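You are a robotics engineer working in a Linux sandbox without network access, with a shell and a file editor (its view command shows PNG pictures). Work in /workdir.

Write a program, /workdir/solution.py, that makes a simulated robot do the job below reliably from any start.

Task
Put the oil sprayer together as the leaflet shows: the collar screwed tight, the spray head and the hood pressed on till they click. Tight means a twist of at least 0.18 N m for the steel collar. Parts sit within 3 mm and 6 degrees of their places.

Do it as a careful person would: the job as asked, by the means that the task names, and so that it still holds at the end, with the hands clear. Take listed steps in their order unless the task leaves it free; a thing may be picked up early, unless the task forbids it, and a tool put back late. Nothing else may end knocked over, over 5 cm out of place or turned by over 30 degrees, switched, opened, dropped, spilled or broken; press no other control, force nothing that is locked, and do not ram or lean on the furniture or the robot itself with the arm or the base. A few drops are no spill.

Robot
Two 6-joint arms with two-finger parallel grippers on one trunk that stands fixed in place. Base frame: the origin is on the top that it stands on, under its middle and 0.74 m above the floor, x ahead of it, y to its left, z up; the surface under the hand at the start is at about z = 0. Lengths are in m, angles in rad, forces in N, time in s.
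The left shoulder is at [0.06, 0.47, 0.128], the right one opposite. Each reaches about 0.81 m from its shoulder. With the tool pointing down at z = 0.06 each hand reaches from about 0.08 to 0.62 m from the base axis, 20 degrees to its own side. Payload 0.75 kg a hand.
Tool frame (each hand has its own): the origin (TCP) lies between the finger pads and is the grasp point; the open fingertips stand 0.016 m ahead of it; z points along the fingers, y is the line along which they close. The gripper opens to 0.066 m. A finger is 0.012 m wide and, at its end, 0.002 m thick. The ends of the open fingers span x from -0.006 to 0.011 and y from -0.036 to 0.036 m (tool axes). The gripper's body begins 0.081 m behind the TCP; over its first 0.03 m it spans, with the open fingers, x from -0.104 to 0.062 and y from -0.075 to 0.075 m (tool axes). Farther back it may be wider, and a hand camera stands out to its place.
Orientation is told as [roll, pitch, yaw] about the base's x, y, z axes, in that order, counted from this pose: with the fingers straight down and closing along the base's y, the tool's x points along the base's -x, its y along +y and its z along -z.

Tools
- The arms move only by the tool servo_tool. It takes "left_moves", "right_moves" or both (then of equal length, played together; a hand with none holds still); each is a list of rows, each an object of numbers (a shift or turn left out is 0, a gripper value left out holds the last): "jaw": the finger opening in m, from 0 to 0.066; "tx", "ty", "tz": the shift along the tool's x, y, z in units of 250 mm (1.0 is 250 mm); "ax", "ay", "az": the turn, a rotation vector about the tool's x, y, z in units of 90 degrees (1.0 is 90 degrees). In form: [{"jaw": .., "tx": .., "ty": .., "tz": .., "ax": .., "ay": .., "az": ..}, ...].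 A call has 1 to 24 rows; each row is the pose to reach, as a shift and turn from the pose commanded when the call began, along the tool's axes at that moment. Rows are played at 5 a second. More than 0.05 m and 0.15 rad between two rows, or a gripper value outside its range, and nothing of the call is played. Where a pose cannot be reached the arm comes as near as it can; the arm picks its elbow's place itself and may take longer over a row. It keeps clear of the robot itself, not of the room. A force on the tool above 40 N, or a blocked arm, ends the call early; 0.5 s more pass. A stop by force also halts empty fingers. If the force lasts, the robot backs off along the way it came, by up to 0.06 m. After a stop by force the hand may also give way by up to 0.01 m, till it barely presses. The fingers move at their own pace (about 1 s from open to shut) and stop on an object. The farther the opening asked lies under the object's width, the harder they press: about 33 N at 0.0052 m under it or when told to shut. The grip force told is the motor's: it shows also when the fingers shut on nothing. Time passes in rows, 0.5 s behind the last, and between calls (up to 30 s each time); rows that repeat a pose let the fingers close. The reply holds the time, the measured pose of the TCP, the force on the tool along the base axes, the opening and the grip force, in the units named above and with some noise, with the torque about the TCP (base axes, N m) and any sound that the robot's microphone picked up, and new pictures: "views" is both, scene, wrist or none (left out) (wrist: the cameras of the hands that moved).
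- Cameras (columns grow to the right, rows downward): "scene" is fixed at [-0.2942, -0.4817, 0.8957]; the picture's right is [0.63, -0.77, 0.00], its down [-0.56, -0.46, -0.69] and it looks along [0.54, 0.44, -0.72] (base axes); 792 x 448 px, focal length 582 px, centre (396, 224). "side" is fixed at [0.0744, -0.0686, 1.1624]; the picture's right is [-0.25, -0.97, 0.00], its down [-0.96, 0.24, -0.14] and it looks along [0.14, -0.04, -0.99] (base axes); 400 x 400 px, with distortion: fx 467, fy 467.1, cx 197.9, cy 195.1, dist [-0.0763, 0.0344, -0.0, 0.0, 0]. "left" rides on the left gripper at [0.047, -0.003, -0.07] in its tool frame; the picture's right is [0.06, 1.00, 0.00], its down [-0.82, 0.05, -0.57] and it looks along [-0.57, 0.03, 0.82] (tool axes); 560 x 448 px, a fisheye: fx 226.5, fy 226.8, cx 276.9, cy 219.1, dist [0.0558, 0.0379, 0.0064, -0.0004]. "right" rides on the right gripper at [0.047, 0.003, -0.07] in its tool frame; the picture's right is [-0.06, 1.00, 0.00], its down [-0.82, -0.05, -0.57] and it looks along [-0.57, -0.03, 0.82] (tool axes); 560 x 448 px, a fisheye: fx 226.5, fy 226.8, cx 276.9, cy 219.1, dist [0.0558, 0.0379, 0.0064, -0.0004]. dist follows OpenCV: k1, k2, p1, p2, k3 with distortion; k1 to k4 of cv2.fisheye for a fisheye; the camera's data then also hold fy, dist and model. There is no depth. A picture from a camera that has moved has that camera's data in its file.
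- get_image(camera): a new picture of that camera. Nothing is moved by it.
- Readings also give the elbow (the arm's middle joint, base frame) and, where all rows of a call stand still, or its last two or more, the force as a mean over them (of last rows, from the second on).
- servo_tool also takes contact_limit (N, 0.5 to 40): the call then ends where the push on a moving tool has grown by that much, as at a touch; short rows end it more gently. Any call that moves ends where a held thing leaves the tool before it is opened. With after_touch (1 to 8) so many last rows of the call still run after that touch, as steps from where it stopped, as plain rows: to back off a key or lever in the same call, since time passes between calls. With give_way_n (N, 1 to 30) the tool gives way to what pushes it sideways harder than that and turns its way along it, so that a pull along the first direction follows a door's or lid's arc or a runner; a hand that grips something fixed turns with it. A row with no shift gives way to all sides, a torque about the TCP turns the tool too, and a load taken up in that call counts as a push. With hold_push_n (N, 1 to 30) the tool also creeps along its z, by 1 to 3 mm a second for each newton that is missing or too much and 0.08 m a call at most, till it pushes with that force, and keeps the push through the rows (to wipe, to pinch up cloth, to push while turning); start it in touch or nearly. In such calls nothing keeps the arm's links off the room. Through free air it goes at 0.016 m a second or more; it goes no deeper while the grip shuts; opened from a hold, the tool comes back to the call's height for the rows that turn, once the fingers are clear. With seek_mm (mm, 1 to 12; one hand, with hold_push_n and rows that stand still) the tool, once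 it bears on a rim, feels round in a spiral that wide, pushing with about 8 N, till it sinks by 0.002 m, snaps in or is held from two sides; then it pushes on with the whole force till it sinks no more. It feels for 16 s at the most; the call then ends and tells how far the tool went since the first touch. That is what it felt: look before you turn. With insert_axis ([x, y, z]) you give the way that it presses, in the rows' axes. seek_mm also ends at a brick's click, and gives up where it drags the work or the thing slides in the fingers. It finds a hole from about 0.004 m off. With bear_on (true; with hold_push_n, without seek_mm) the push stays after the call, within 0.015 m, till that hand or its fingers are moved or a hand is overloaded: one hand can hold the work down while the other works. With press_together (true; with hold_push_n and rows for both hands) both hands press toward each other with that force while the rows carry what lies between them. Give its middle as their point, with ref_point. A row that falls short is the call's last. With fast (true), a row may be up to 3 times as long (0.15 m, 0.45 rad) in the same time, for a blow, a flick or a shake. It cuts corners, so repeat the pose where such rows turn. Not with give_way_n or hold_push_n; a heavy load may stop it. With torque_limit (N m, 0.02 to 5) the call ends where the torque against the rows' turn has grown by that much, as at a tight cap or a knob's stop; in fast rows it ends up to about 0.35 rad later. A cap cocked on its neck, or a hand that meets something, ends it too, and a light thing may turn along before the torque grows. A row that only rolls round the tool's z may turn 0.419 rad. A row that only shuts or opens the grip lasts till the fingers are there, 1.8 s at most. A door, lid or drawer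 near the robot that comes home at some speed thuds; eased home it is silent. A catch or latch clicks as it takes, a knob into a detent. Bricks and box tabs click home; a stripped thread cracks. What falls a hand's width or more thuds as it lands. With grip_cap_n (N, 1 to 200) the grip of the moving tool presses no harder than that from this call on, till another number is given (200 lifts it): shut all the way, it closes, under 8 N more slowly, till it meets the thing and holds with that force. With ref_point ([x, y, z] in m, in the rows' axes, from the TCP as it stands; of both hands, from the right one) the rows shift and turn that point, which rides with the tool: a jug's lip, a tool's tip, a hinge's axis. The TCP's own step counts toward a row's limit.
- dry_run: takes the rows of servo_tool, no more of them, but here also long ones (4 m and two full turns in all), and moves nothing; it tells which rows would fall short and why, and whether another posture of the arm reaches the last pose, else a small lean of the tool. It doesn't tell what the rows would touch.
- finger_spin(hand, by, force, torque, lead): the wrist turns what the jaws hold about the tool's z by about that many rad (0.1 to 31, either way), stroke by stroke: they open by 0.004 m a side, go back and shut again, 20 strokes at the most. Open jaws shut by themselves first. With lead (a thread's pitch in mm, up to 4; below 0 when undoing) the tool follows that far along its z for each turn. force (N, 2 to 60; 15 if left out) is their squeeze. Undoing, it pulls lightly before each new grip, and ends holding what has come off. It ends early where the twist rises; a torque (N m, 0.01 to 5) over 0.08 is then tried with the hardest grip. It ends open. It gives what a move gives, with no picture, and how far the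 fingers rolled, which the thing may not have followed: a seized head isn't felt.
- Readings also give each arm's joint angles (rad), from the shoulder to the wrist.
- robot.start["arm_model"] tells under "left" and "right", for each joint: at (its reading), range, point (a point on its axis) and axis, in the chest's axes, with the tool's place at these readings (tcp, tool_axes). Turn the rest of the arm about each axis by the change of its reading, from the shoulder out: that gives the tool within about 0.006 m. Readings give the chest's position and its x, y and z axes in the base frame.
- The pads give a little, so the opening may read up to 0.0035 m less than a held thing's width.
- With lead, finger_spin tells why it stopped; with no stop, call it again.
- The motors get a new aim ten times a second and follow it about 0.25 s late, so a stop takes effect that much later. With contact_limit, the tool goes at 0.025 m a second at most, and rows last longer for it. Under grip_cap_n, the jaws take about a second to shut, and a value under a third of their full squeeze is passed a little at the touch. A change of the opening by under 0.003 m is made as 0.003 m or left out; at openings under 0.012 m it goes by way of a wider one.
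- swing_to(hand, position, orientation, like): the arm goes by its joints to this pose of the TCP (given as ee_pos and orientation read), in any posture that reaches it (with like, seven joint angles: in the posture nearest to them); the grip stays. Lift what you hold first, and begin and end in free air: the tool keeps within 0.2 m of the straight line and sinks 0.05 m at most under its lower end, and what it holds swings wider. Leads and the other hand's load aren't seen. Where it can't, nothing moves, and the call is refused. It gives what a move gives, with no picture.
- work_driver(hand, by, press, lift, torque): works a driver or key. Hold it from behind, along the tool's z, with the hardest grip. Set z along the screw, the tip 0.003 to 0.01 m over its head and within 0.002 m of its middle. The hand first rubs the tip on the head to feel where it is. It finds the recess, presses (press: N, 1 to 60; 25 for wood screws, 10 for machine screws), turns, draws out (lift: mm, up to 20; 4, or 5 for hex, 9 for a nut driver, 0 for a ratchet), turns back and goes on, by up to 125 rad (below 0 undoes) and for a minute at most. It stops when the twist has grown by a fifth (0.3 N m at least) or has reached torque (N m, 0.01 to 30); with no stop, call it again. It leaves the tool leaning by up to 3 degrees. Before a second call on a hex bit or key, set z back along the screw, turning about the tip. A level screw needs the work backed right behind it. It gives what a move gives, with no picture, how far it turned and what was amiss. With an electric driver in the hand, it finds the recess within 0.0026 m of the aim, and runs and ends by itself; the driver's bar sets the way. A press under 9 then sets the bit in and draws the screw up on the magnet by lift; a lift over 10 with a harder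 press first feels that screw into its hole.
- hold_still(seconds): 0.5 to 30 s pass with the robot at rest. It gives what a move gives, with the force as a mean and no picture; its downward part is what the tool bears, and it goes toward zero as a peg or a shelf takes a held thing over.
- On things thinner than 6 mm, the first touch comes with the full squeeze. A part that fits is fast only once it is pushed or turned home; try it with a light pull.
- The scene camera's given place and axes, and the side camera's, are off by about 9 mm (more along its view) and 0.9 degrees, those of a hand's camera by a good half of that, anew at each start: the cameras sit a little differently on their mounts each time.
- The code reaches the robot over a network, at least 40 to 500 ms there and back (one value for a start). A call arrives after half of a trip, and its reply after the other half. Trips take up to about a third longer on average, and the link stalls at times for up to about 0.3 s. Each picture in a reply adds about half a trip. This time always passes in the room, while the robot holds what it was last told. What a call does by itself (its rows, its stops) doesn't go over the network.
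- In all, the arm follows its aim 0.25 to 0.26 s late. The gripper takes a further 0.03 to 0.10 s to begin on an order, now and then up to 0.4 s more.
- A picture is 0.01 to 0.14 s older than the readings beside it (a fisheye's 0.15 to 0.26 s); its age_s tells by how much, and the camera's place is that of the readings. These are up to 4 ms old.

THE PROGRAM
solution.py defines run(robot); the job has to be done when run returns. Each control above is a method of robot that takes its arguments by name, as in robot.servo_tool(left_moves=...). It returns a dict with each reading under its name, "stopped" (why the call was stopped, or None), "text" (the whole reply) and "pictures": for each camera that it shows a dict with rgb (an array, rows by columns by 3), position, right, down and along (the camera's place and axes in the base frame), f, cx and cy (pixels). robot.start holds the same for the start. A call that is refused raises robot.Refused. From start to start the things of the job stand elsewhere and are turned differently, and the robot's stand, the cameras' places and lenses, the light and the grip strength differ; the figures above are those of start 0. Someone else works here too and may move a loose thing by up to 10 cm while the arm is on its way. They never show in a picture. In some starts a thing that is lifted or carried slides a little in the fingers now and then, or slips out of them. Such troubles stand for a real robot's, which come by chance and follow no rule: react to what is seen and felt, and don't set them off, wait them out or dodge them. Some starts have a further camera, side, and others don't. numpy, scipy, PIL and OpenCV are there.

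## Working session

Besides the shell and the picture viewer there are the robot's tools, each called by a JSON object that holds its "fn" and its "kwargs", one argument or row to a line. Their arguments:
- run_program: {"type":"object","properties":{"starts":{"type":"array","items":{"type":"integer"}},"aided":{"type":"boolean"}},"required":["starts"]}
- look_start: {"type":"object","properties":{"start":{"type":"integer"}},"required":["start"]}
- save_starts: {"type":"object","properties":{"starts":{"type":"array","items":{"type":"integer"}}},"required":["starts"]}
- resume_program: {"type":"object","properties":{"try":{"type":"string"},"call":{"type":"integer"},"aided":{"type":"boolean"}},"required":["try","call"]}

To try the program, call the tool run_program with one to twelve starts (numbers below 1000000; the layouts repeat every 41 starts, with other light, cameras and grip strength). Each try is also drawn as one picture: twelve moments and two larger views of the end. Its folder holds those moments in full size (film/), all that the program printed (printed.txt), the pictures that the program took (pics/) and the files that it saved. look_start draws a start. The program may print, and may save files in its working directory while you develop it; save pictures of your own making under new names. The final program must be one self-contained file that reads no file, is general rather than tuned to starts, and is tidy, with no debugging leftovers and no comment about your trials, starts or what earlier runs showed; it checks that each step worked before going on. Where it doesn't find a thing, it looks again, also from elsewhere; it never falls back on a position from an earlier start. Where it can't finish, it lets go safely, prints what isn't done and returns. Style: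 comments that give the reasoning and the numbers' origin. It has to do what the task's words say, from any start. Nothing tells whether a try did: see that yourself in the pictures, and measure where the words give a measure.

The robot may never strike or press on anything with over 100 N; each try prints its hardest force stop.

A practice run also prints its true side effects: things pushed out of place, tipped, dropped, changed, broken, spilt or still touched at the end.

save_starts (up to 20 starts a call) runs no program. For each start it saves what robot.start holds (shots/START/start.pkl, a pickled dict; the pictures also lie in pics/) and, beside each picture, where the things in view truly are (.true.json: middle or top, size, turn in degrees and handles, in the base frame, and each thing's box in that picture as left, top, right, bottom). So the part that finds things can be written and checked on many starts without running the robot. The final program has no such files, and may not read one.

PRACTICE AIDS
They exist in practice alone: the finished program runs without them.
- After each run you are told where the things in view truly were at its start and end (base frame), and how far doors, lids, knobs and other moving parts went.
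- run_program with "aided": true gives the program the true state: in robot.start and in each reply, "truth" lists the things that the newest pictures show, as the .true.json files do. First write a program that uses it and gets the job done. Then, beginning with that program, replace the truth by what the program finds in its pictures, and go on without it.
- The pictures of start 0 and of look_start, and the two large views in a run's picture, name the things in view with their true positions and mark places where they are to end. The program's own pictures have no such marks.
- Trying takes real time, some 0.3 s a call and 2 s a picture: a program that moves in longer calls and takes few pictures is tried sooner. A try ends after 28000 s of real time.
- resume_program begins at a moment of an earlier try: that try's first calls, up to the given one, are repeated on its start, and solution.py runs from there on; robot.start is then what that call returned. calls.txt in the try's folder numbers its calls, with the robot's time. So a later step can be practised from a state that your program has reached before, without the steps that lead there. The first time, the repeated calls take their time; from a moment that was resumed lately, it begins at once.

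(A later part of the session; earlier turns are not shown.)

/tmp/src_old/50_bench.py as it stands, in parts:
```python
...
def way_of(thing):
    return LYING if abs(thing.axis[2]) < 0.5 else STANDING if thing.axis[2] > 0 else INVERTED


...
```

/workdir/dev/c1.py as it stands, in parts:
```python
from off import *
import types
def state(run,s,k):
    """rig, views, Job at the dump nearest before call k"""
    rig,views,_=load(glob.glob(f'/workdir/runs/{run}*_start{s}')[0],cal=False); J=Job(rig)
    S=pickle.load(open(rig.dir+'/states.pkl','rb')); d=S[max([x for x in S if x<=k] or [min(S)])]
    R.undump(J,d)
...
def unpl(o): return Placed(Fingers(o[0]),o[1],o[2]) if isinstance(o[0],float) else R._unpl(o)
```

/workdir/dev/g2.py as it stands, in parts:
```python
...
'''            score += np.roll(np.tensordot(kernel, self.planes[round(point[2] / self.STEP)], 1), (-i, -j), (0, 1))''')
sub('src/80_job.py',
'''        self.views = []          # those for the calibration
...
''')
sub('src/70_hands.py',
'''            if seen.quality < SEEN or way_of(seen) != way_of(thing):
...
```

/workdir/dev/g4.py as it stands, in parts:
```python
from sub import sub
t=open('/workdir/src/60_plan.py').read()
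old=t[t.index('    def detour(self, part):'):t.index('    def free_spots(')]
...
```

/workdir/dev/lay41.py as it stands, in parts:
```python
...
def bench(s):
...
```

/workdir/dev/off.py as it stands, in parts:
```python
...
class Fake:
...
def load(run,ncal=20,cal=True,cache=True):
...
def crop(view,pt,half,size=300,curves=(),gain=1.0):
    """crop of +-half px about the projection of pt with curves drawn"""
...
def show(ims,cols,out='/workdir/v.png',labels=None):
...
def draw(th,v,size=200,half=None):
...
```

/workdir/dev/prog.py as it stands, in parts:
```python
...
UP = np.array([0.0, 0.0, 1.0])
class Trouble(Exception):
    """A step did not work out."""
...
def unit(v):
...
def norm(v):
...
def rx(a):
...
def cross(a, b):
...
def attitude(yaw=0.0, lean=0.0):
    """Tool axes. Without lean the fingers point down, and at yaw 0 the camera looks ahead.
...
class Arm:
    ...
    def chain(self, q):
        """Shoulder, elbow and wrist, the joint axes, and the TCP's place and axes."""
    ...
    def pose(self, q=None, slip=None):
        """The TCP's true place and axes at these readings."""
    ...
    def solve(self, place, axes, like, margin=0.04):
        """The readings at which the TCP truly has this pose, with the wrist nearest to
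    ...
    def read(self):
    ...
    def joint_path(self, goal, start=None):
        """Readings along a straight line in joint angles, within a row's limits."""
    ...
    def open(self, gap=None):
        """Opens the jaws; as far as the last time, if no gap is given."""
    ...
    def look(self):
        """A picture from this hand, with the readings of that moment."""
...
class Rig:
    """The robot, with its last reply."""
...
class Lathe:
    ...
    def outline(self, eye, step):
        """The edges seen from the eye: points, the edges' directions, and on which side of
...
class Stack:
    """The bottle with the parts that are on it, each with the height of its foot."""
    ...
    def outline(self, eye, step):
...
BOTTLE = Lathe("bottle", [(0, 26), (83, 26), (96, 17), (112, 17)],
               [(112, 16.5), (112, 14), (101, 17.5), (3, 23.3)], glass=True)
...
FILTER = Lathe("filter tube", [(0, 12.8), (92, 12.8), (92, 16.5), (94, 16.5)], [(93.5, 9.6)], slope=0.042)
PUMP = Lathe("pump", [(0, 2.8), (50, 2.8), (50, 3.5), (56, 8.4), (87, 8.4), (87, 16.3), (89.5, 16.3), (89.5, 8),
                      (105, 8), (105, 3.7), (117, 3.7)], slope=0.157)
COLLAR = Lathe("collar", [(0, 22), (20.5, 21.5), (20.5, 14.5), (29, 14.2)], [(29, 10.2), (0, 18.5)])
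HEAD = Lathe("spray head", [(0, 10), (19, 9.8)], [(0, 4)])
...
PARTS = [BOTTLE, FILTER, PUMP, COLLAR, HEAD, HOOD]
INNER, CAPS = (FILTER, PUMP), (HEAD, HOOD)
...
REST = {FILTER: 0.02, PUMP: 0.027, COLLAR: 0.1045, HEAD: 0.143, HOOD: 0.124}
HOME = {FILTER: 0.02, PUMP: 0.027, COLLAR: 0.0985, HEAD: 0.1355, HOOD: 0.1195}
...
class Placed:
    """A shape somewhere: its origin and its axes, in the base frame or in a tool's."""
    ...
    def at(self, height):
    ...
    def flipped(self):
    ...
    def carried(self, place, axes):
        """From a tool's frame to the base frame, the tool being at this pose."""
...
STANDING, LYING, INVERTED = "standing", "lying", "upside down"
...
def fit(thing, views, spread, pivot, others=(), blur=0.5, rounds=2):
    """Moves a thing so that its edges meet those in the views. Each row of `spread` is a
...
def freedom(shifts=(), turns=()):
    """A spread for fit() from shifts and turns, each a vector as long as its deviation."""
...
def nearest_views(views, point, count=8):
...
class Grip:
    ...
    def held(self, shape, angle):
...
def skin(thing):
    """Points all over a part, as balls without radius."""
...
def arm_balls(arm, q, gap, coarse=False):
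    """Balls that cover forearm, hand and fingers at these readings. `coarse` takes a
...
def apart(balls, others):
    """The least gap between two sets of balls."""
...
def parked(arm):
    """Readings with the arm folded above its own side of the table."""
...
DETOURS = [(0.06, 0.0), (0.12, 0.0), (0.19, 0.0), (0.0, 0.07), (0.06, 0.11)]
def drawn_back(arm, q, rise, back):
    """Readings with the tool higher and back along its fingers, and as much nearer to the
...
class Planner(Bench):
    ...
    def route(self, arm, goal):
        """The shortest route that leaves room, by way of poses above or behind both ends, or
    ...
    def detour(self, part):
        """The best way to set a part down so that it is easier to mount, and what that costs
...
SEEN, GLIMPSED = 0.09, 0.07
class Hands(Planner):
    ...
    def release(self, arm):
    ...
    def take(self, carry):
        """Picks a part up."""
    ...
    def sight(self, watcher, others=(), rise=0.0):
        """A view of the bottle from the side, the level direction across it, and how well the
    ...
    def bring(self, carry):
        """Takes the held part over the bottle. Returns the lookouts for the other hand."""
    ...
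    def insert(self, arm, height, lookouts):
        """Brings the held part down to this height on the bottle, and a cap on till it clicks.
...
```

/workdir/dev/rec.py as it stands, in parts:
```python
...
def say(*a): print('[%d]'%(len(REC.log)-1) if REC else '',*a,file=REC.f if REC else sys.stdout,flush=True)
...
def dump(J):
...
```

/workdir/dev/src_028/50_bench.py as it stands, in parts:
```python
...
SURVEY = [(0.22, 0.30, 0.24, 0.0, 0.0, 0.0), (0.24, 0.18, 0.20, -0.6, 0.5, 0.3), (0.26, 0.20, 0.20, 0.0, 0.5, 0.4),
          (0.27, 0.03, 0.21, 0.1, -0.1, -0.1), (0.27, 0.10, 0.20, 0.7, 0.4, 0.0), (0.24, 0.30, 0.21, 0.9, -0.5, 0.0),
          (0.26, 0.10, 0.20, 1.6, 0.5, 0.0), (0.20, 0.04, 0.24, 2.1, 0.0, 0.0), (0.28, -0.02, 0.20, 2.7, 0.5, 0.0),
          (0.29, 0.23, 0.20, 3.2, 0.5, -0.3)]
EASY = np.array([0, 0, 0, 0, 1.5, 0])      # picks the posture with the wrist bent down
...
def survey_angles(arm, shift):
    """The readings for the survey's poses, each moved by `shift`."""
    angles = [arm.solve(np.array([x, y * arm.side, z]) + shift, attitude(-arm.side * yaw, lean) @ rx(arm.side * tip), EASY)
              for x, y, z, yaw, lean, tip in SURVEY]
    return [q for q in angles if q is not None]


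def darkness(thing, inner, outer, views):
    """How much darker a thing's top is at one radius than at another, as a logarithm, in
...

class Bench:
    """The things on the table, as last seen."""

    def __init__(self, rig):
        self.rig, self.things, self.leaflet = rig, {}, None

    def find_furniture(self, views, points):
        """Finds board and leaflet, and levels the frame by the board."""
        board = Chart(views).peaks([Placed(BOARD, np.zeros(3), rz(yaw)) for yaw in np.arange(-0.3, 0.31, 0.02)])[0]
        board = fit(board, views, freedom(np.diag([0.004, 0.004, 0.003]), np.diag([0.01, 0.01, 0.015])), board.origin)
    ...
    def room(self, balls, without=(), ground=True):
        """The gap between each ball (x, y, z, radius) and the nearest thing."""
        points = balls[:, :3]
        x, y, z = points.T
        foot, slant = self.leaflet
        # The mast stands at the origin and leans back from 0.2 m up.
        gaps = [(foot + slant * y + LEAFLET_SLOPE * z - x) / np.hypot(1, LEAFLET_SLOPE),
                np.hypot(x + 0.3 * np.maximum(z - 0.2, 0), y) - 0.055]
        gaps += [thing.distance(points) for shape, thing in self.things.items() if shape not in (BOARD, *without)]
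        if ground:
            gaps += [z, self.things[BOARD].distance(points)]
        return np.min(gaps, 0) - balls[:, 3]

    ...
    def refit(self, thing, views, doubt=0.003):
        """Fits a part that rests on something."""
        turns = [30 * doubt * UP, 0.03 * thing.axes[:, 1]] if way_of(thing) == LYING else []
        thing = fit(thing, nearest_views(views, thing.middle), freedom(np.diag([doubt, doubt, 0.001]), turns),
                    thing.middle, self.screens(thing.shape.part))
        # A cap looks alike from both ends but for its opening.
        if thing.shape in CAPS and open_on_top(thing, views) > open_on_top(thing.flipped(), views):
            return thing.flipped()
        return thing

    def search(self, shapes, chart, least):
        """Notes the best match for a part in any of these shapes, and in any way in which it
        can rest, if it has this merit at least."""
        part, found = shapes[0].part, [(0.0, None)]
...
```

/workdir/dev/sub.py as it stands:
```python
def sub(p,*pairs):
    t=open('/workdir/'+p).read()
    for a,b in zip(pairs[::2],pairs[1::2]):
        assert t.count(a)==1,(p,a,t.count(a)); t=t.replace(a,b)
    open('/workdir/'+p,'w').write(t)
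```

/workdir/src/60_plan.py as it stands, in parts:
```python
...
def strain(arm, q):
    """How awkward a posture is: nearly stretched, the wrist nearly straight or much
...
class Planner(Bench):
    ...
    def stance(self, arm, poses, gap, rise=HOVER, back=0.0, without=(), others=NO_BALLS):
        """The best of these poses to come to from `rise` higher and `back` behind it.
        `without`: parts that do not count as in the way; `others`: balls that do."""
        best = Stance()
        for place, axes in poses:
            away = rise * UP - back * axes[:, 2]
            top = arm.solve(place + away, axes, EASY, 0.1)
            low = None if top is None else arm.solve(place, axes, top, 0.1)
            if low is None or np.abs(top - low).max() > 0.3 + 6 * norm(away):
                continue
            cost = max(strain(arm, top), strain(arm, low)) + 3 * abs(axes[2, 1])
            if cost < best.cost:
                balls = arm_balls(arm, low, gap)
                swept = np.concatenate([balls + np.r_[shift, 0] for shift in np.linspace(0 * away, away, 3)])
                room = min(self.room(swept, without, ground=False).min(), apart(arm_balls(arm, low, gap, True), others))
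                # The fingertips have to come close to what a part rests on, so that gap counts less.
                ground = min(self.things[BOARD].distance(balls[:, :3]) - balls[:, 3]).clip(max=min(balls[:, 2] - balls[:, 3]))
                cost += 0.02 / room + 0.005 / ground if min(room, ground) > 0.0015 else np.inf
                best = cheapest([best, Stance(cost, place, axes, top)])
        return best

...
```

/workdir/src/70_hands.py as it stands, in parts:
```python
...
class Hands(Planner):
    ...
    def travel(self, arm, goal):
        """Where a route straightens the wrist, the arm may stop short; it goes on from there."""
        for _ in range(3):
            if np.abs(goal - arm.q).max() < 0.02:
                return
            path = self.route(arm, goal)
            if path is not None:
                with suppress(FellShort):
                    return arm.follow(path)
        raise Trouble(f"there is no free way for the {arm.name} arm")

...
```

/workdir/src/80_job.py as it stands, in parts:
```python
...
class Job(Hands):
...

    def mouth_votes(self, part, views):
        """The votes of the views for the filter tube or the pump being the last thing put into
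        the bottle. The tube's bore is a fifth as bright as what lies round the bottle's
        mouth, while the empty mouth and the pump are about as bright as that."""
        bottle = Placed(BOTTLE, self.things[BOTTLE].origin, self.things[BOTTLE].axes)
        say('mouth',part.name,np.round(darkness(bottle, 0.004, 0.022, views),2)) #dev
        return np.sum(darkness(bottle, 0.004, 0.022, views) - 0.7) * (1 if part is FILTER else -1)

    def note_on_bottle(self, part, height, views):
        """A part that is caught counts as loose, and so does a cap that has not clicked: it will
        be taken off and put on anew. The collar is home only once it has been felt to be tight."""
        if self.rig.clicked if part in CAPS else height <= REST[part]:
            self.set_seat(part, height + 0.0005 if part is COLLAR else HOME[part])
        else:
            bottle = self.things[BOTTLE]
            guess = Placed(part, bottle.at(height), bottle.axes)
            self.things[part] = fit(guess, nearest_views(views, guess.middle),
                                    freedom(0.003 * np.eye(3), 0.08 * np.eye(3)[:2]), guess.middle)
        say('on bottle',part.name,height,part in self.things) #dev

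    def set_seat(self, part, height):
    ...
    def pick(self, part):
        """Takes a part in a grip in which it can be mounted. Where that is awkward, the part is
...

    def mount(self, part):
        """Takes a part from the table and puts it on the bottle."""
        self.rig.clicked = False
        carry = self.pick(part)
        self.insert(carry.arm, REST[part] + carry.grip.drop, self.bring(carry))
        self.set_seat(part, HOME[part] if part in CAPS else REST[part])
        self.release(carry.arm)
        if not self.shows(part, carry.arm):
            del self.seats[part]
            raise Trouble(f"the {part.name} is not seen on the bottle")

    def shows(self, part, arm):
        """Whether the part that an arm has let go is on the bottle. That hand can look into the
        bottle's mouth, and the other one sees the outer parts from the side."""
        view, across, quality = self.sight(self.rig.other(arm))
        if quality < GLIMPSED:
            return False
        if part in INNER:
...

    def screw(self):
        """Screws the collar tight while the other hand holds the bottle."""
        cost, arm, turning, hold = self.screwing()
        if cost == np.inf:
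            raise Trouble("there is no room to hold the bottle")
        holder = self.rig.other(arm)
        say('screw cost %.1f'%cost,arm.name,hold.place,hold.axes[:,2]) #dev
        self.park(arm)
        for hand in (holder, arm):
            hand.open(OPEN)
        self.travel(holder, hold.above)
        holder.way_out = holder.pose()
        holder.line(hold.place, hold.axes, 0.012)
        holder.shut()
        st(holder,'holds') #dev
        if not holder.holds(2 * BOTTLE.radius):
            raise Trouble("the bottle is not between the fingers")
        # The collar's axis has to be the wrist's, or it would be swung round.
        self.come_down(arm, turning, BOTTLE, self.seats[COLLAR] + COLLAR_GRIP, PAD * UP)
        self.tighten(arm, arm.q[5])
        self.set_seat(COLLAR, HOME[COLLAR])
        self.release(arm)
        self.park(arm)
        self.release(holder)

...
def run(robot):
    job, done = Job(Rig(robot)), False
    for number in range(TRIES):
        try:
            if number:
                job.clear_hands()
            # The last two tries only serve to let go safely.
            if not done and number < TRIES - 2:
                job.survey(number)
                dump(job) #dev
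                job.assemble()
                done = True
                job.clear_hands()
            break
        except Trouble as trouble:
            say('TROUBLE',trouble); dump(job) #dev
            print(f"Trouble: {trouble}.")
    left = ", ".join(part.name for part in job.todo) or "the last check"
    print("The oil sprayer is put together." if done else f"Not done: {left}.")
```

```bash
cd /workdir/dev; cat > g6.py <<'E'
from c1 import *
import gc
for d in sorted(glob.glob('/workdir/runs/02[6-9]_start*')+glob.glob('/workdir/runs/030_start*'))[int(sys.argv[1])::2]:
    run,s=os.path.basename(d).split('_start')
    if not os.path.exists(d+'/log.pkl'): continue
    rig,views,J=state(run,s,9999); S=pickle.load(open(d+'/states.pkl','rb')); o=[]
    V={v.k:v for v in views}; N=J.notes
    for i,(k,tag,name,seen,was,others,nv) in enumerate(N):
        if tag!='sight' or others or not isinstance(was[0],dict): continue
        prev=[n for n in N[:i] if n[1]=='sight']
        if not prev or len(prev[-1][4][0])>=len(was[0]): continue
        v=V[k]; b=unpl(was); n=len(was[0]); r=[]
        if n<3: continue
        across=cross(unit((b.origin-v.centre)*[1,1,0]),UP)
        def q(m,last):
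            st={p:HOME[p] for p in PARTS[1:m]}
            if m==4 and last: st[COLLAR]=REST[COLLAR]
            return fit(Placed(Stack(st),b.origin+0.0015*UP,b.axes),[v],freedom([0.0025*across,0.0012*UP]),b.at(0.112)).quality
        me=q(n,True)
        if n>3: r.append('+%s %.2f'%(PARTS[n-1].name[:2],me/q(n-1,False)))
        if n<6 and n!=4: r.append('-%s %.2f'%(PARTS[n].name[:2],q(n+1,True)/me))
        o.append(' '.join(r))
    print(run,s,' | '.join(o),flush=True); del rig,views,J,V; gc.collect()
E
(python3 g6.py 0 > m0.txt 2>&1 & python3 g6.py 1 > m1.txt 2>&1; wait); sort m0.txt m1.txt
cat > h1.py <<'E'
from c1 import *
rig,views,J=state('030',133,48); vs=views[:20]; ims=[]
for p in (FILTER,PUMP):
    th=J.things[p]
    for v in nearest_views(vs,th.middle,8): ims.append(crop(v,th.at(0.08),227*0.05/norm(v.centre-th.at(0.08)),200))
rig,views,J=state('030',130,168); v=[v for v in views if v.k==168][0]; n=[n for n in J.notes if n[0]==168][0]
ims.append(draw(unpl(n[3]),v,200)); ims.append(crop(v,unpl(n[3]).at(0.11),60,200))
show(ims,8)
E
python3 h1.py
```

```text
026 107 -co 0.60 | +co 5.79 | +sp 1.18 -ho 0.64 | +ho 2.99
026 112 -co 0.28 | +co 3.94 | +sp 1.30 -ho 0.43 | +ho 2.02
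026 113 -co 1.01 | +co 4.05 | +sp 1.12 -ho 0.74 | +ho 2.22
026 114 -co 0.56 | +co 5.51 | +sp 1.10 -ho 0.87 | +ho 4.05
026 118 -co 0.25 | +co 3.68 | +sp 1.26 -ho 0.66 | +ho 6.99
026 119 -co 0.65 | +co 4.04 | +sp 1.16 -ho 0.65 | +ho 2.55
026 120 -co 0.82 | +co 1.80 | +sp 1.02 -ho 0.62 | +ho 4.64
026 121 -co 0.80 | +co 2.08 | +sp 1.10 -ho 0.74 | +ho 2.64
027 122 -co 0.58 | +co 3.00 | +sp 1.16 -ho 0.69 | +ho 2.13
027 123 -co 0.25 | +co 3.18 | +sp 1.52 -ho 0.25 | +ho 2.96
027 124 -co 0.47 | +co 4.61 | +sp 1.06 -ho 0.52 | +ho 2.53
027 125 -co 0.52 | +co 5.83 | +sp 1.23 -ho 0.23 | +ho 2.33
027 126 
027 127 -co 0.62 | +co 1.86 | +sp 1.16 -ho 0.80 | +ho 2.79
027 128 -co 0.21 | +co 5.98 | +sp 1.10 -ho 0.81 | +ho 1.98
027 129 -co 0.67 | +co 4.57 | +sp 1.19 -ho 0.71 | +ho 2.31
028 116 -co 0.48 | +co 2.29 | +sp 1.19 -ho 1.26 | +ho 1.97
028 121 -co 0.71 | +co 1.99 | +sp 1.08 -ho 0.65 | +ho 2.58
028 125 -co 0.51 | +co 2.42 | +sp 1.05 -ho 0.60 | +ho 3.28
028 126 -co 0.95 | +co 2.32 | +sp 1.06 -ho 0.93 | +ho 2.21
029 100 -co 0.38 | +co 1.83 | +sp 1.03 -ho 0.75 | +ho 1.67
029 102 -co 0.38 | +co 4.87 | +sp 1.17 -ho 0.69 | +ho 1.28
029 103 -co 0.43 | +co 2.45 | +sp 1.09 -ho 0.61 | +ho 0.57
029 104 -co 0.68 | +co 6.20 | +sp 1.44 -ho 0.84 | +ho 1.61
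029 105 -co 0.41 | +co 2.64
030 130 -co 0.38 | +co 1.99 | +sp 1.05 -ho 0.67 | +ho 4.98
030 131 -co 0.40 | +co 3.80 | +sp 0.96 -ho 0.39 | +ho 4.62
030 132 -co 0.89 | +co 2.73 | +sp 1.03 -ho 0.74 | +ho 2.48
030 133 
030 137 -co 0.53 | +co 2.88
030 138 -co 0.61 | +co 4.57 | +sp 1.11 -ho 0.40 | +ho 4.10
```

View /workdir/v.png

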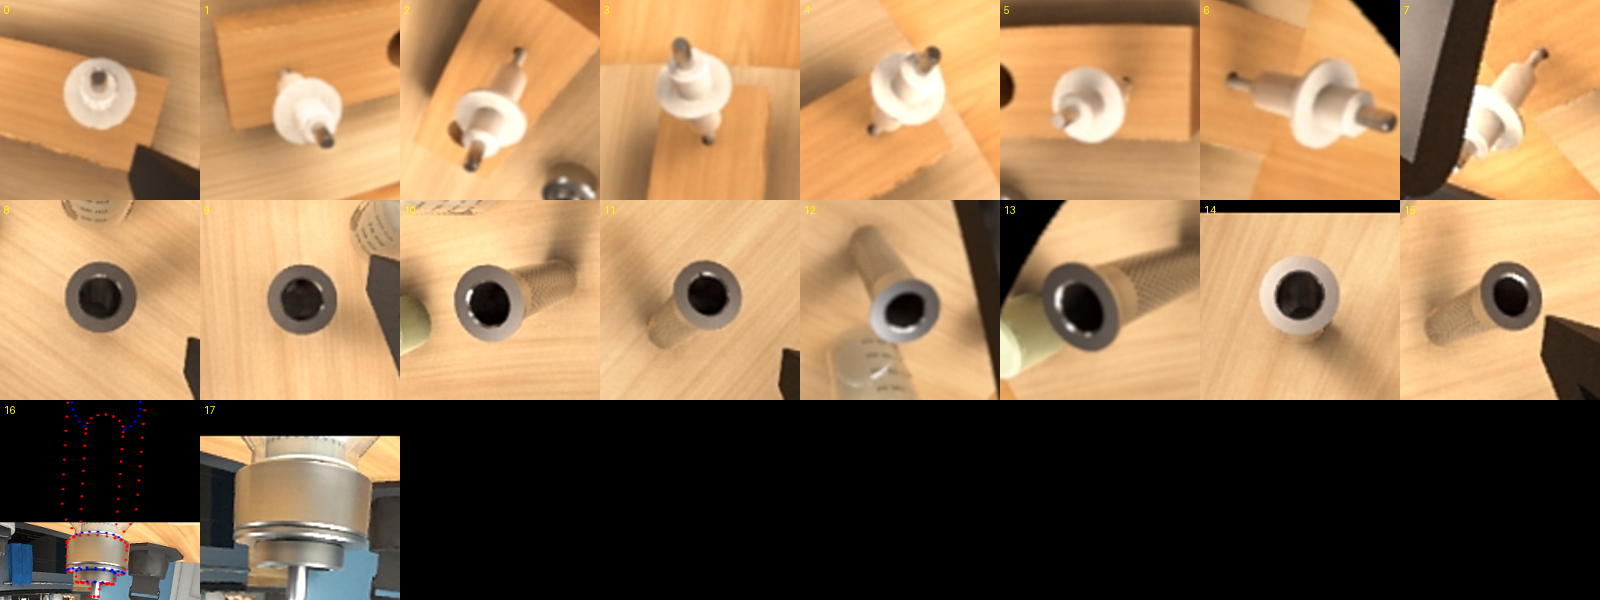

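```bash
cd /workdir/dev; cat > g7.py <<'E'
from sub import sub
t=open('/workdir/src/80_job.py').read()
old=t[t.index('    def mount(self, part):'):t.index('    def screw(self):')]
old2=t[t.index('    def mouth_votes('):t.index('    def note_on_bottle(')]
sub('src/80_job.py',old,'''    def mount(self, part):
        """Takes a part from the table and puts it on the bottle."""
        self.rig.clicked = False
        carry = self.pick(part)
        arm, watcher = carry.arm, self.rig.other(carry.arm)
        self.insert(arm, REST[part] + carry.grip.drop, self.bring(carry))
        self.release(arm)
        # An inner part shows in the bottle's mouth. With an outer one the bottle's outline has to
        # fit as well as without it, or nearly: the head adds little to that outline.
        without = self.sight(watcher)[2]
        self.set_seat(part, HOME[part] if part in CAPS else REST[part])
        seen = self.sight(watcher)[2]
        if seen < GLIMPSED or (self.mouth_votes(part, [arm.look()]) < 0 if part in INNER else seen < 0.9 * without):
            del self.seats[part]
            raise Trouble(f"the {part.name} is not seen on the bottle")

''',old2,'''    def mouth_votes(self, part, views):
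        """The votes of the views for the filter tube or the pump being the last thing put into the bottle."""
        bottle = Placed(BOTTLE, self.things[BOTTLE].origin, self.things[BOTTLE].axes)
        say('mouth',part.name,np.round(darkness(bottle, 0.004, 0.022, views),2)) #dev
        return filter_on_top(bottle, views) * (1 if part is FILTER else -1)

''')
sub('src/50_bench.py','''class Bench:
''','''def filter_on_top(thing, views):
    """The votes of the views for the filter tube's bore at a thing's top. It is a fifth as
    bright as what lies round it, while the pump and the empty bottle are about as bright."""
    return np.sum(darkness(thing, 0.004, 0.022, views) - 0.7)


class Bench:
''','''            return thing.flipped()
        return thing
''','''            return thing.flipped()
        # The pump, standing in the block, has a flange just like the filter tube's, and as high.
        if thing.shape is FILTER and way_of(thing) == STANDING and filter_on_top(thing, views) < 0:
            thing.quality = 0.0
        return thing
''')
E
python3 g7.py; cd ..; python3 build.py dev/rec.py dev/main.py; cd dev; cat > h2.py <<'E'
from c1 import *
rig,views,J=state('030',137,214)
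def at(k):
    rig.reply=rig.log[k][2]
    for a in rig.arms: a.read()
at(214); prog.say=lambda *a:None
cost,c=J.detour(HEAD); print(cost,c.cost,c.arm.name,c.held.axis); arm=c.arm
print('take',c.take.cost,c.take.above,c.take.place,'\n',c.take.axes); print('put',c.put.cost,c.put.above,c.put.place,'\n',c.put.axes)
at(219); print('q',arm.q,'limits',arm.limit.T); arm.load=c.held; del J.things[HEAD]
print(J.route(arm,c.put.above))
other=rig.other(arm); others=arm_balls(other,other.q,other.gap,True)
def room(q):
    b=np.r_[arm_balls(arm,q,arm.gap),skin(arm.load.carried(*arm.pose(q)))]; g=J.room(b); return g.min(),b[g.argmin()]
print(room(arm.q),room(c.put.above))
for q in arm.joint_path(c.put.above)[::2]: print(q,arm.pose(q)[0],room(q))
for nm,g in (('a',arm.q),('b',c.put.above)):
  print(nm); 
  for r,b in DETOURS:
    q=drawn_back(arm,g,r,b); print(r,b,q,[round(min(room(x)[0] for x in arm.joint_path(u,v)),3) for u,v in ((q,g+1e-3),(parked(arm),q))])
E
python3 h2.py
```

```text
19.9821230046916 10.793295413286241 right [0.766  0.     0.6428]
take 2.700795833078124 [ 0.1152 -0.2023  2.681   0.6868  1.3198 -2.5993] [ 0.1327 -0.3413  0.0192] 
 [[ 0.4545 -0.7071 -0.5417]
 [-0.4545 -0.7071  0.5417]
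 [-0.766  -0.     -0.6428]]
put 6.857959022968892 [0.968  0.3286 1.8149 0.8167 0.5001 1.9634] [ 0.29   -0.0093  0.0281] 
 [[-0.      1.      0.    ]
 [ 0.766  -0.      0.6428]
 [ 0.6428  0.     -0.766 ]]
q [ 0.1081 -0.2452  2.6489  0.6872  1.3849 -2.5632] limits [[-3.0543 -1.8151  0.0349 -3.0543 -1.8326 -3.0543]
 [ 3.0543  1.2217  3.1067  3.0543  2.1991  3.0543]]
[array([ 0.1313, -0.2337,  2.6206,  0.6832,  1.3689, -2.4313]), array([ 0.1546, -0.2223,  2.5923,  0.6792,  1.3529, -2.2994]), array([ 0.1779, -0.2108,  2.564 ,  0.6752,  1.3369, -2.1675]), array([ 0.2012, -0.1994,  2.5357,  0.6711,  1.3209, -2.0357]), array([ 0.2244, -0.188 ,  2.5074,  0.6671,  1.3049, -1.9038]), array([ 0.2477, -0.1765,  2.4791,  0.6631,  1.2888, -1.7719]), array([ 0.271 , -0.1651,  2.4508,  0.6591,  1.2728, -1.64  ]), array([ 0.2943, -0.1536,  2.4224,  0.6551,  1.2568, -1.5082]), array([ 0.3176, -0.1422,  2.3941,  0.651 ,  1.2408, -1.3763]), array([ 0.3408, -0.1307,  2.3658,  0.647 ,  1.2248, -1.2444]), array([ 0.3641, -0.1193,  2.3375,  0.643 ,  1.2088, -1.1125]), array([ 0.3874, -0.1079,  2.3092,  0.639 ,  1.1928, -0.9806]), array([ 0.4107, -0.0964,  2.2809,  0.635 ,  1.1767, -0.8488]), array([ 0.434 , -0.085 ,  2.2526,  0.6309,  1.1607, -0.7169]), array([ 0.4572, -0.0735,  2.2243,  0.6269,  1.1447, -0.585 ]), array([ 0.4805, -0.0621,  2.196 ,  0.6229,  1.1287, -0.4531]), array([ 0.5038, -0.0506,  2.1677,  0.6189,  1.1127, -0.3212]), array([ 0.5271, -0.0392,  2.1394,  0.6148,  1.0967, -0.1894]), array([ 0.5504, -0.0278,  2.1111,  0.6108,  1.0807, -0.0575]), array([ 0.5736, -0.0163,  2.0828,  0.6068,  1.0646,  0.0744]), array([ 0.5969, -0.0049,  2.0545,  0.6028,  1.0486,  0.2063]), array([0.6202, 0.0066, 2.0262, 0.5988, 1.0326, 0.3382]), array([0.6435, 0.018 , 1.9979, 0.5947, 1.0166, 0.47  ]),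 array([0.6668, 0.0294, 1.9696, 0.5907, 1.0006, 0.6019]), array([0.69  , 0.0409, 1.9413, 0.5867, 0.9846, 0.7338]), array([0.7133, 0.0523, 1.913 , 0.5827, 0.9686, 0.8657]), array([0.7366, 0.0638, 1.8847, 0.5786, 0.9526, 0.9976]), array([0.7599, 0.0752, 1.8564, 0.5746, 0.9365, 1.1294]), array([0.7831, 0.0867, 1.8281, 0.5706, 0.9205, 1.2613]), array([0.8064, 0.0981, 1.7998, 0.5666, 0.9045, 1.3932]), array([0.8297, 0.1095, 1.7715, 0.5626, 0.8885, 1.5251]), array([0.853 , 0.121 , 1.7432, 0.5585, 0.8725, 1.657 ]), array([0.8763, 0.1324, 1.7149, 0.5545, 0.8565, 1.7888]), array([0.8995, 0.1439, 1.6866, 0.5505, 0.8405, 1.9207]), array([0.9228, 0.1553, 1.6583, 0.5465, 0.8244, 2.0526]), array([0.9461, 0.1668, 1.63  , 0.5424, 0.8084, 2.1845]), array([0.9694, 0.1782, 1.6017, 0.5384, 0.7924, 2.3164]), array([0.9694, 0.1782, 1.6017, 0.5384, 0.7924, 2.3164]), array([0.9692, 0.2033, 1.6372, 0.5848, 0.7437, 2.2575]), array([0.9689, 0.2283, 1.6728, 0.6312, 0.695 , 2.1987]), array([0.9687, 0.2534, 1.7083, 0.6776, 0.6463, 2.1399]), array([0.9685, 0.2784, 1.7438, 0.724 , 0.5975, 2.0811]), array([0.9683, 0.3035, 1.7794, 0.7704, 0.5488, 2.0223]), array([0.968 , 0.3286, 1.8149, 0.8167, 0.5001, 1.9634]), array([0.968 , 0.3286, 1.8149, 0.8167, 0.5001, 1.9634])]
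(np.float64(0.05913293921101069), array([ 0.1332, -0.3255,  0.0661,  0.    ])) (np.float64(0.033621600091587274), array([ 0.29  , -0.152 ,  0.1111,  0.039 ]))
[ 0.1319 -0.2292  2.6257  0.6908  1.3604 -2.4374] [ 0.1457 -0.3365  0.0829] (np.float64(0.05549821355795678), array([ 0.1558, -0.3193,  0.0646,  0.    ]))
[ 0.1797 -0.1974  2.5794  0.698   1.3112 -2.186 ] [ 0.162  -0.3286  0.0794] (np.float64(0.04834259962970284), array([ 0.1727, -0.3156,  0.0582,  0.    ]))
[ 0.2275 -0.1655  2.533   0.7052  1.262  -1.9345] [ 0.1781 -0.319   0.0763] (np.float64(0.041946916218767685), array([ 0.1888, -0.3106,  0.0529,  0.    ]))
[ 0.2753 -0.1336  2.4867  0.7124  1.2129 -1.683 ] [ 0.1938 -0.3078  0.0736] (np.float64(0.03676721023043748), array([ 0.2037, -0.304 ,  0.0487,  0.    ]))
[ 0.323  -0.1017  2.4404  0.7196  1.1637 -1.4315] [ 0.2089 -0.2951  0.0712] (np.float64(0.03344201007668374), array([ 0.2173, -0.2956,  0.0454,  0.    ]))
[ 0.3708 -0.0699  2.394   0.7268  1.1146 -1.1801] [ 0.2233 -0.2808  0.0692] (np.float64(0.031166302941523494), array([ 0.2295, -0.2851,  0.0432,  0.    ]))
[ 0.4186 -0.038   2.3477  0.734   1.0654 -0.9286] [ 0.2369 -0.265   0.0676] (np.float64(0.02973471027468318), array([ 0.2403, -0.2725,  0.0417,  0.    ]))
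[ 0.4664 -0.0061  2.3014  0.7412  1.0163 -0.6771] [ 0.2494 -0.2478  0.0663] (np.float64(0.029051395348072485), array([ 0.2495, -0.2576,  0.0411,  0.    ]))
[ 0.5142  0.0258  2.2551  0.7484  0.9671 -0.4256] [ 0.2608 -0.2293  0.0655] (np.float64(0.02293301351998064), array([ 0.2684, -0.2253,  0.0533,  0.    ]))
[ 0.5619  0.0576  2.2087  0.7556  0.9179 -0.1741] [ 0.2709 -0.2095  0.0651] (np.float64(0.010034164122207522), array([ 0.2821, -0.2238,  0.0535,  0.    ]))
[0.6097 0.0895 2.1624 0.7628 0.8688 0.0773] [ 0.2796 -0.1886  0.0652] (np.float64(0.0012339122028852297), array([ 0.2871, -0.211 ,  0.05  ,  0.    ]))
[0.6575 0.1214 2.1161 0.77   0.8196 0.3288] [ 0.2867 -0.1667  0.0656] (np.float64(0.007306785446047341), array([ 0.2967, -0.2065,  0.0601,  0.    ]))
[0.7053 0.1532 2.0697 0.7772 0.7705 0.5803] [ 0.2923 -0.1439  0.0665] (np.float64(0.010028868968687904), array([ 0.3895, -0.2279,  0.1365,  0.039 ]))
[0.753  0.1851 2.0234 0.7844 0.7213 0.8318] [ 0.2961 -0.1203  0.0677] (np.float64(0.01432418339765805), array([ 0.3812, -0.2215,  0.1307,  0.039 ]))
[0.8008 0.217  1.9771 0.7916 0.6722 1.0833] [ 0.298  -0.0962  0.0694] (np.float64(0.023078098850665356), array([ 0.3678, -0.2122,  0.1251,  0.039 ]))
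[0.8486 0.2489 1.9307 0.7988 0.623  1.3347] [ 0.2982 -0.0716  0.0714] (np.float64(0.03309344263080532), array([ 0.3499, -0.1997,  0.1199,  0.039 ]))
[0.8964 0.2807 1.8844 0.8059 0.5739 1.5862] [ 0.2964 -0.0468  0.0738] (np.float64(0.025759643736277864), array([ 0.3281, -0.1835,  0.1154,  0.039 ]))
[0.9441 0.3126 1.8381 0.8131 0.5247 1.8377] [ 0.2926 -0.0218  0.0765] (np.float64(0.027282462763344638), array([ 0.3033, -0.1634,  0.1122,  0.039 ]))
a
0.06 0.0 [ 0.1085 -0.4303  2.5388  0.6809  1.6188 -2.3826] [np.float64(0.077), np.float64(0.119)]
0.12 0.0 [ 0.109  -0.5339  2.3903  0.7098  1.8166 -2.2235] [np.float64(0.076), np.float64(0.175)]
0.19 0.0 [ 0.1096 -0.5765  2.1801  0.7755  2.0074 -2.045 ] [np.float64(0.076), np.float64(0.194)]
0.0 0.07 [-0.0844 -0.2549  2.4573  0.5582  1.6313 -2.5692] [np.float64(0.077), np.float64(0.113)]
0.06 0.11 [-0.1665 -0.3215  2.1955  0.5473  1.9521 -2.4651] [np.float64(0.077), np.float64(0.17)]
b
0.06 0.0 [0.9687 0.2371 1.7282 0.6468 0.636  2.169 ] [np.float64(0.05), np.float64(0.082)]
0.12 0.0 [0.9694 0.1782 1.6017 0.5384 0.7924 2.3164] [np.float64(0.051), np.float64(0.106)]
0.19 0.0 [0.9702 0.1551 1.3981 0.4598 0.9941 2.4464] [np.float64(0.052), np.float64(0.138)]
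0.0 0.07 [0.8992 0.138  1.8917 0.7328 0.6244 2.0236] [np.float64(0.043), np.float64(0.084)]
0.06 0.11 [ 0.8543 -0.0175  1.7694  0.5865  0.8746  2.208 ] [np.float64(0.048), np.float64(0.13)]
```

```bash
cd /workdir; sed -n 100,112p runs/030_start137/out.txt | cut -c1-200; sed -n 140,146p runs/030_start137/out.txt | cut -c1-200; cd dev; python3 - <<'E'
from c1 import *
rig,views,J=state('030',137,214)
for k in range(213,226):
    n,kw,r=rig.log[k]; print(k,[(x,len(v)) for x,v in kw.items() if 'moves' in x],r['right_joint angles'],r['right_ee_pos'],r['stopped'],[l for l in r['text'].splitlines() if 'reach' in l])
E
```

```text
[207] twist 0.37
[208] twist 0.55
[214] move spray head cost 10.8 right 0.0085 [0.766  0.     0.6428] to [ 0.29   -0.0093  0.0281]
[217]    #217 servo_tool stopped=None  {'right hand out of reach, approached as far as the arm can': "row 13 (row 13: the arm would meet the robot's body; short by 0.015 m and 0.017 rad)"}
[218]    #218 servo_tool stopped=None  {'right hand out of reach, approached as far as the arm can': "row 1 (row 1: the arm would meet the robot's body; short by 0.02 m and 0.017 rad)"}
[219]    #219 servo_tool stopped=None  {'right hand out of reach, approached as far as the arm can': "row 1 (row 1: the arm would meet the robot's body; short by 0.02 m and 0.035 rad)"}
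[219] TROUBLE there is no free way for the right arm
[263] search hood merit 0.645 ('standing', array([ 0.3075, -0.2102,  0.0327]), 0.57, dict_values([]))
[263] search spray head merit 0.471 ('upside down', array([ 0.1288, -0.3368,  0.0094]), 0.36, dict_values([]))
[263] search bottle merit 0.088 ('standing', array([0.1707, 0.0101, 0.0847]), 0.13, dict_values([0.0, 0.02, 0.027, 0.0985]))
[263] bottle [(np.float64(9.2), None), (np.float64(13.0), array([ 0.2013, -0.0178])), (np.float64(13.0), array([0.2594, 0.0024])), (np.float64(13.0), array([0.3013, 0.0022])), (np.float64(13.3), array
[263] move spray head cost 11.4 right 0.0085 [0.766  0.     0.6428] to [ 0.29   -0.0093  0.0281]
[266]    #266 servo_tool stopped=None  {'right hand out of reach, approached as far as the arm can': "row 1 (row 1: the arm would meet the robot's body; short by 0.01 m and 0.052 rad)"}
[412]    #412 servo_tool stopped=None  {'right hand out of reach, approached as far as the arm can': "row 1 (row 1: the arm would meet the robot's body; short by 0.011 m and 0.052 rad)"}
[413]    #413 servo_tool stopped=None  {'right hand out of reach, approached as far as the arm can': "row 1 (row 1: the arm would meet the robot's body; short by 0.011 m and 0.052 rad)"}
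[413] TROUBLE there is no free way for the right arm
[426]    #426 servo_tool stopped=None  {'left hand out of reach, approached as far as the arm can': 'row 10 (row 10: the arm is stretched; short by 0.007 m and 0.035 rad)'}
[426] TROUBLE the left arm fell short
[467] search hood merit 0.616 ('standing', array([ 0.3075, -0.21  ,  0.0327]), 0.54, dict_values([]))
[467] search spray head merit 0.477 ('upside down', array([ 0.1287, -0.3371,  0.0094]), 0.37, dict_values([]))
213 [('right_moves', 4)] [1.452, 0.433, 0.0, 2.314, 0.319, -1.124, -0.094] [0.1734, 0.006, 0.0848] None []
214 [('right_moves', 8)] [1.508, 0.337, 0.0, 2.531, 0.353, -1.22, -0.061] [0.1513, -0.0503, 0.0846] None []
215 [('right_moves', 4)] [1.506, 0.332, 0.0, 2.534, 0.351, -1.223, -0.061] [0.1518, -0.0513, 0.0861] None []
216 [('right_moves', 24)] [0.459, -0.377, 0.0, 2.47, 0.634, 1.087, -1.738] [0.2058, -0.2808, 0.1098] None []
217 [('right_moves', 16)] [0.106, -0.248, 0.0, 2.648, 0.686, 1.386, -2.564] [0.1458, -0.3355, 0.0827] None ["right hand out of reach, approached as far as the arm can: row 13 (row 13: the arm would meet the robot's body; short by 0.015 m and 0.017 rad)"]
218 [('right_moves', 4)] [0.108, -0.246, 0.0, 2.648, 0.686, 1.386, -2.564] [0.1457, -0.3356, 0.0824] None ["right hand out of reach, approached as far as the arm can: row 1 (row 1: the arm would meet the robot's body; short by 0.02 m and 0.017 rad)"]
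219 [('right_moves', 4)] [0.108, -0.246, 0.0, 2.649, 0.686, 1.384, -2.564] [0.1455, -0.3356, 0.0823] None ["right hand out of reach, approached as far as the arm can: row 1 (row 1: the arm would meet the robot's body; short by 0.02 m and 0.035 rad)"]
220 [('right_moves', 24)] [0.337, -0.515, 0.0, 2.018, 0.059, 1.71, -0.208] [0.2346, -0.3965, 0.2396] None []
221 [('right_moves', 5)] [0.347, -0.552, 0.0, 1.95, 0.0, 1.74, 0.0] [0.2386, -0.4056, 0.2669] None []
222 [('left_moves', 4)] [0.347, -0.552, 0.0, 1.948, 0.0, 1.74, 0.0] [0.2387, -0.4056, 0.2671] None []
223 [('left_moves', 3)] [0.347, -0.552, 0.0, 1.948, 0.0, 1.74, 0.0] [0.2387, -0.4055, 0.2673] None []
224 [('right_moves', 4)] [0.346, -0.553, 0.0, 1.948, 0.003, 1.74, -0.002] [0.2386, -0.4052, 0.2674] None []
225 [('right_moves', 3)] [0.354, -0.553, 0.0, 1.948, -0.005, 1.744, 0.007] [0.2376, -0.4052, 0.2674] None []
```

```bash
cd /workdir; grep -h "out of reach" runs/0[2-3]*/out.txt | sed 's/.*(row [0-9]*: //; s/;.*//' | sort | uniq -c; grep -l "robot's body\|itself" runs/*/out.txt; cd dev; cat > h3.py <<'E'
from off import *
import gc
res=[]
for d in sorted(glob.glob('/workdir/runs/02[6-9]_start*')+glob.glob('/workdir/runs/030_start*')):
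    if not os.path.exists(d+'/log.pkl'): continue
    log=pickle.load(open(d+'/log.pkl','rb')); rig=Rig(Fake(log[0][2]))
    for k,(n,kw,r) in enumerate(log[1:],1):
        if 'left_ee_pos' not in r: continue
        rig.reply=r
        for a in rig.arms:
            a.read()
            if a.name+'_moves' in kw: res.append((os.path.basename(d),k,a.name,a.q.copy(),a.gap,"robot's body" in r['text']))
    del log; gc.collect()
pickle.dump(res,open('qs.pkl','wb'))
E
python3 h3.py; cat > h4.py <<'E'
from lay41 import *
B=bench(0); res=pickle.load(open('qs.pkl','rb')); out=[]
for d,k,n,q,gap,bad in res:
    a=B.rig.arms[n=='right']; b=arm_balls(a,q,gap,True)[:-6]; el=a.chain(q)[0]
    ped=np.c_[np.linspace(a.shoulder*[1,1,0],a.shoulder,6),np.zeros(6)]; up=np.c_[np.linspace(a.shoulder,el,10),np.zeros(10)]
    out.append((apart(b,ped),apart(b,up),d,k,n,bad,q))
for i in (0,1):
    seen=set()
    for o in sorted(out,key=lambda o:o[i]):
        if (o[2],o[5]) in seen: continue
        seen.add((o[2],o[5])); print('%.3f %.3f'%o[:2],*o[2:])
        if len(seen)>8: break
    print()
print([('%.3f %.3f'%o[:2],o[2],o[3]) for o in out if o[5]][:20])
E
python3 h4.py
```

```text
      1 [206] TROUBLE the right arm was stopped: out of reach
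     27 the arm can't take that pose from this posture
      1 the arm is stretched
     27 the arm would meet the robot's body
runs/030_start137/out.txt
0.074 0.074 030_start137 219 right True [ 0.1081 -0.2452  2.6489  0.6872  1.3849 -2.5632]
0.080 0.080 030_start137 312 right False [ 0.1271 -0.2382  2.6171  0.6236  1.3599 -2.3839]
0.117 0.110 027_start128 214 left False [-1.1257 -0.3351  2.7765  0.1234 -0.801  -0.1122]
0.121 0.112 026_start113 82 right False [ 0.7316 -0.6938  2.7666 -1.1511 -0.7908  0.9602]
0.127 0.118 026_start119 250 left False [-1.0471 -0.4951  2.7442  0.3042 -0.6125 -0.321 ]
0.131 0.121 030_start138 231 left False [-1.3071  0.1335  2.7304 -0.2741 -0.8032  0.114 ]
0.134 0.126 028_start116 175 right False [ 1.2572  0.302   2.711  -0.0488 -1.4096 -0.0145]
0.142 0.130 029_start102 422 left False [-1.0712 -0.349   2.6918  0.3695 -0.7071 -0.1965]
0.147 0.150 029_start104 216 right False [ 1.3075 -0.1266  2.5441 -0.7683  0.3717 -2.0085]

0.074 0.074 030_start137 219 right True [ 0.1081 -0.2452  2.6489  0.6872  1.3849 -2.5632]
0.080 0.080 030_start137 312 right False [ 0.1271 -0.2382  2.6171  0.6236  1.3599 -2.3839]
0.117 0.110 027_start128 214 left False [-1.1257 -0.3351  2.7765  0.1234 -0.801  -0.1122]
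0.121 0.112 026_start113 82 right False [ 0.7316 -0.6938  2.7666 -1.1511 -0.7908  0.9602]
0.127 0.118 026_start119 250 left False [-1.0471 -0.4951  2.7442  0.3042 -0.6125 -0.321 ]
0.131 0.121 030_start138 231 left False [-1.3071  0.1335  2.7304 -0.2741 -0.8032  0.114 ]
0.134 0.126 028_start116 175 right False [ 1.2572  0.302   2.711  -0.0488 -1.4096 -0.0145]
0.142 0.130 029_start102 422 left False [-1.0712 -0.349   2.6918  0.3695 -0.7071 -0.1965]
0.155 0.141 026_start112 123 right False [ 1.1308 -0.1563  2.6451  0.081  -0.895   0.0194]

[('0.074 0.074', '030_start137', 217), ('0.074 0.074', '030_start137', 218), ('0.074 0.074', '030_start137', 219), ('0.080 0.080', '030_start137', 266), ('0.080 0.080', '030_start137', 267), ('0.079 0.079', '030_start137', 268), ('0.078 0.078', '030_start137', 313), ('0.078 0.078', '030_start137', 314), ('0.078 0.078', '030_start137', 315), ('0.079 0.079', '030_start137', 360), ('0.079 0.079', '030_start137', 361), ('0.079 0.079', '030_start137', 362), ('0.080 0.080', '030_start137', 411), ('0.079 0.079', '030_start137', 412), ('0.079 0.079', '030_start137', 413), ('0.080 0.080', '030_start137', 470), ('0.079 0.079', '030_start137', 471), ('0.079 0.079', '030_start137', 472), ('0.080 0.080', '030_start137', 517), ('0.080 0.080', '030_start137', 518)]
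```

```bash
cd /workdir/dev; cat > g7.py <<'E'
from sub import sub
sub('src/50_bench.py','''        self.rig, self.things, self.leaflet = rig, {}, None
''','''        self.rig, self.things, self.leaflet = rig, {}, None
        self.heading = (None, None)      # the arm that travelled last, and to which readings
        self.mishaps = []                # the headings at which there was trouble
''','''                np.hypot(x + 0.3 * np.maximum(z - 0.2, 0), y) - 0.055]
''','''                np.hypot(x + 0.3 * np.maximum(z - 0.2, 0), y) - 0.055]
        # The robot lets no hand come within 8 cm of a shoulder or its pedestal.
        gaps += [norm(np.c_[x, y, np.maximum(z, arm.shoulder[2])] - arm.shoulder) - 0.085 for arm in self.rig.arms]
''','''    return [q for q in angles if q is not None]
''','''    return [q for q in angles if q is not None and q[2] > 0.5]      # not with the elbow stretched
''')
sub('src/60_plan.py','''            cost = max(strain(arm, top), strain(arm, low)) + 3 * abs(axes[2, 1])
''','''            cost = max(strain(arm, top), strain(arm, low)) + 3 * abs(axes[2, 1])
            # Once may be chance, but a posture that keeps bringing trouble is given up.
            cost += sum(who is arm and norm(q - top) < 0.5 for who, q in self.mishaps) ** 2
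''')
sub('src/70_hands.py','''        for _ in range(3):
            if np.abs(goal - arm.q).max() < 0.02:
''','''        self.heading = arm, goal
        for _ in range(3):
            if np.abs(goal - arm.q).max() < 0.02:
''')
sub('src/80_job.py','''            print(f"Trouble: {trouble}.")
''','''            print(f"Trouble: {trouble}.")
            job.mishaps.append(job.heading)
''')
E
python3 g7.py; cd ..; python3 build.py dev/rec.py dev/main.py; cd dev; python3 - <<'E'
from c1 import *
rig,views,J=state('030',137,214)
for number in range(10):
    shift = np.array([0.02 * np.cos(2.4 * number), 0.04 * np.sin(2.4 * number), 0.03]) * (number > 0)
    for arm in rig.arms:
        a=[arm.solve(np.array([x, y * arm.side, z]) + shift, attitude(-arm.side * yaw, lean) @ rx(arm.side * tip), EASY) for x, y, z, yaw, lean, tip in SURVEY]
        print(number,arm.name,[None if q is None else round(float(q[2]),2) for q in a])
print(rig.log[426][2]['left_joint angles'])
rig.reply=rig.log[214][2]
for a in rig.arms: a.read()
prog.say=lambda *a:None
cost,c=J.detour(HEAD); print(cost,c.cost,c.arm.name,c.held.axis); arm=c.arm
print('take',c.take.cost,c.take.above,c.take.place,'\n',c.take.axes); print('put',c.put.cost,c.put.above,c.put.place,'\n',c.put.axes)
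E
```

```text
0 left [1.95, 2.0, 1.82, 0.91, 0.98, 2.31, 0.97, 1.08, 0.48, 2.2]
0 right [1.94, 1.99, 1.81, 0.9, 0.97, 2.3, 0.95, 1.07, 0.46, 2.19]
1 left [1.91, 2.0, 1.84, 1.01, 1.08, 2.26, 1.07, 1.13, 0.71, 2.18]
1 right [1.8, 1.88, 1.72, 0.46, None, 2.18, None, 0.73, None, 2.06]
2 left [1.76, 1.82, 1.65, None, None, 2.15, None, 0.54, None, 2.02]
2 right [1.89, 1.98, 1.8, 1.03, 1.08, 2.23, 1.09, 1.15, 0.78, 2.17]
3 left [1.87, 1.95, 1.77, 0.96, 1.01, 2.22, 1.03, 1.1, 0.68, 2.15]
3 right [1.75, 1.8, 1.62, None, None, 2.14, None, 0.59, None, 2.01]
4 left [1.86, 1.95, 1.79, 0.76, 0.89, 2.23, None, 0.92, None, 2.12]
4 right [1.88, 1.96, 1.81, 0.86, 0.97, 2.23, 0.94, 1.0, 0.38, 2.14]
5 left [1.77, 1.83, 1.64, 0.28, None, 2.16, None, 0.71, None, 2.03]
5 right [1.84, 1.9, 1.72, 0.86, 0.91, 2.2, 0.93, 1.02, 0.5, 2.11]
6 left [1.92, 2.0, 1.83, 1.05, 1.11, 2.25, 1.12, 1.17, 0.8, 2.19]
6 right [1.76, 1.83, 1.66, None, None, 2.15, None, 0.57, None, 2.02]
7 left [1.79, 1.86, 1.69, None, None, 2.18, None, 0.64, None, 2.04]
7 right [1.91, 1.99, 1.83, 1.03, 1.1, 2.25, 1.1, 1.15, 0.77, 2.18]
8 left [1.83, 1.9, 1.71, 0.8, 0.86, 2.2, 0.88, 0.98, 0.29, 2.1]
8 right [1.77, 1.83, 1.64, 0.46, None, 2.15, None, 0.76, None, 2.03]
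9 left [1.9, 1.99, 1.83, 0.94, 1.03, 2.25, 1.01, 1.07, 0.57, 2.17]
9 right [1.83, 1.91, 1.76, 0.65, 0.8, 2.21, None, 0.84, None, 2.09]
[1.154, 0.82, 0.0, 0.26, -0.15, 2.105, 0.965]
20.456990526368905 11.268162934963541 right [0.766  0.     0.6428]
take 3.1756633547554256 [ 0.5318  0.035   2.4025  0.4233  1.4727 -2.7783] [ 0.1344 -0.337   0.0192] 
 [[ 0.6428  0.     -0.766 ]
 [ 0.     -1.     -0.    ]
 [-0.766   0.     -0.6428]]
put 6.857959022968892 [0.968  0.3286 1.8149 0.8167 0.5001 1.9634] [ 0.29   -0.0093  0.0281] 
 [[-0.      1.      0.    ]
 [ 0.766  -0.      0.6428]
 [ 0.6428  0.     -0.766 ]]
```

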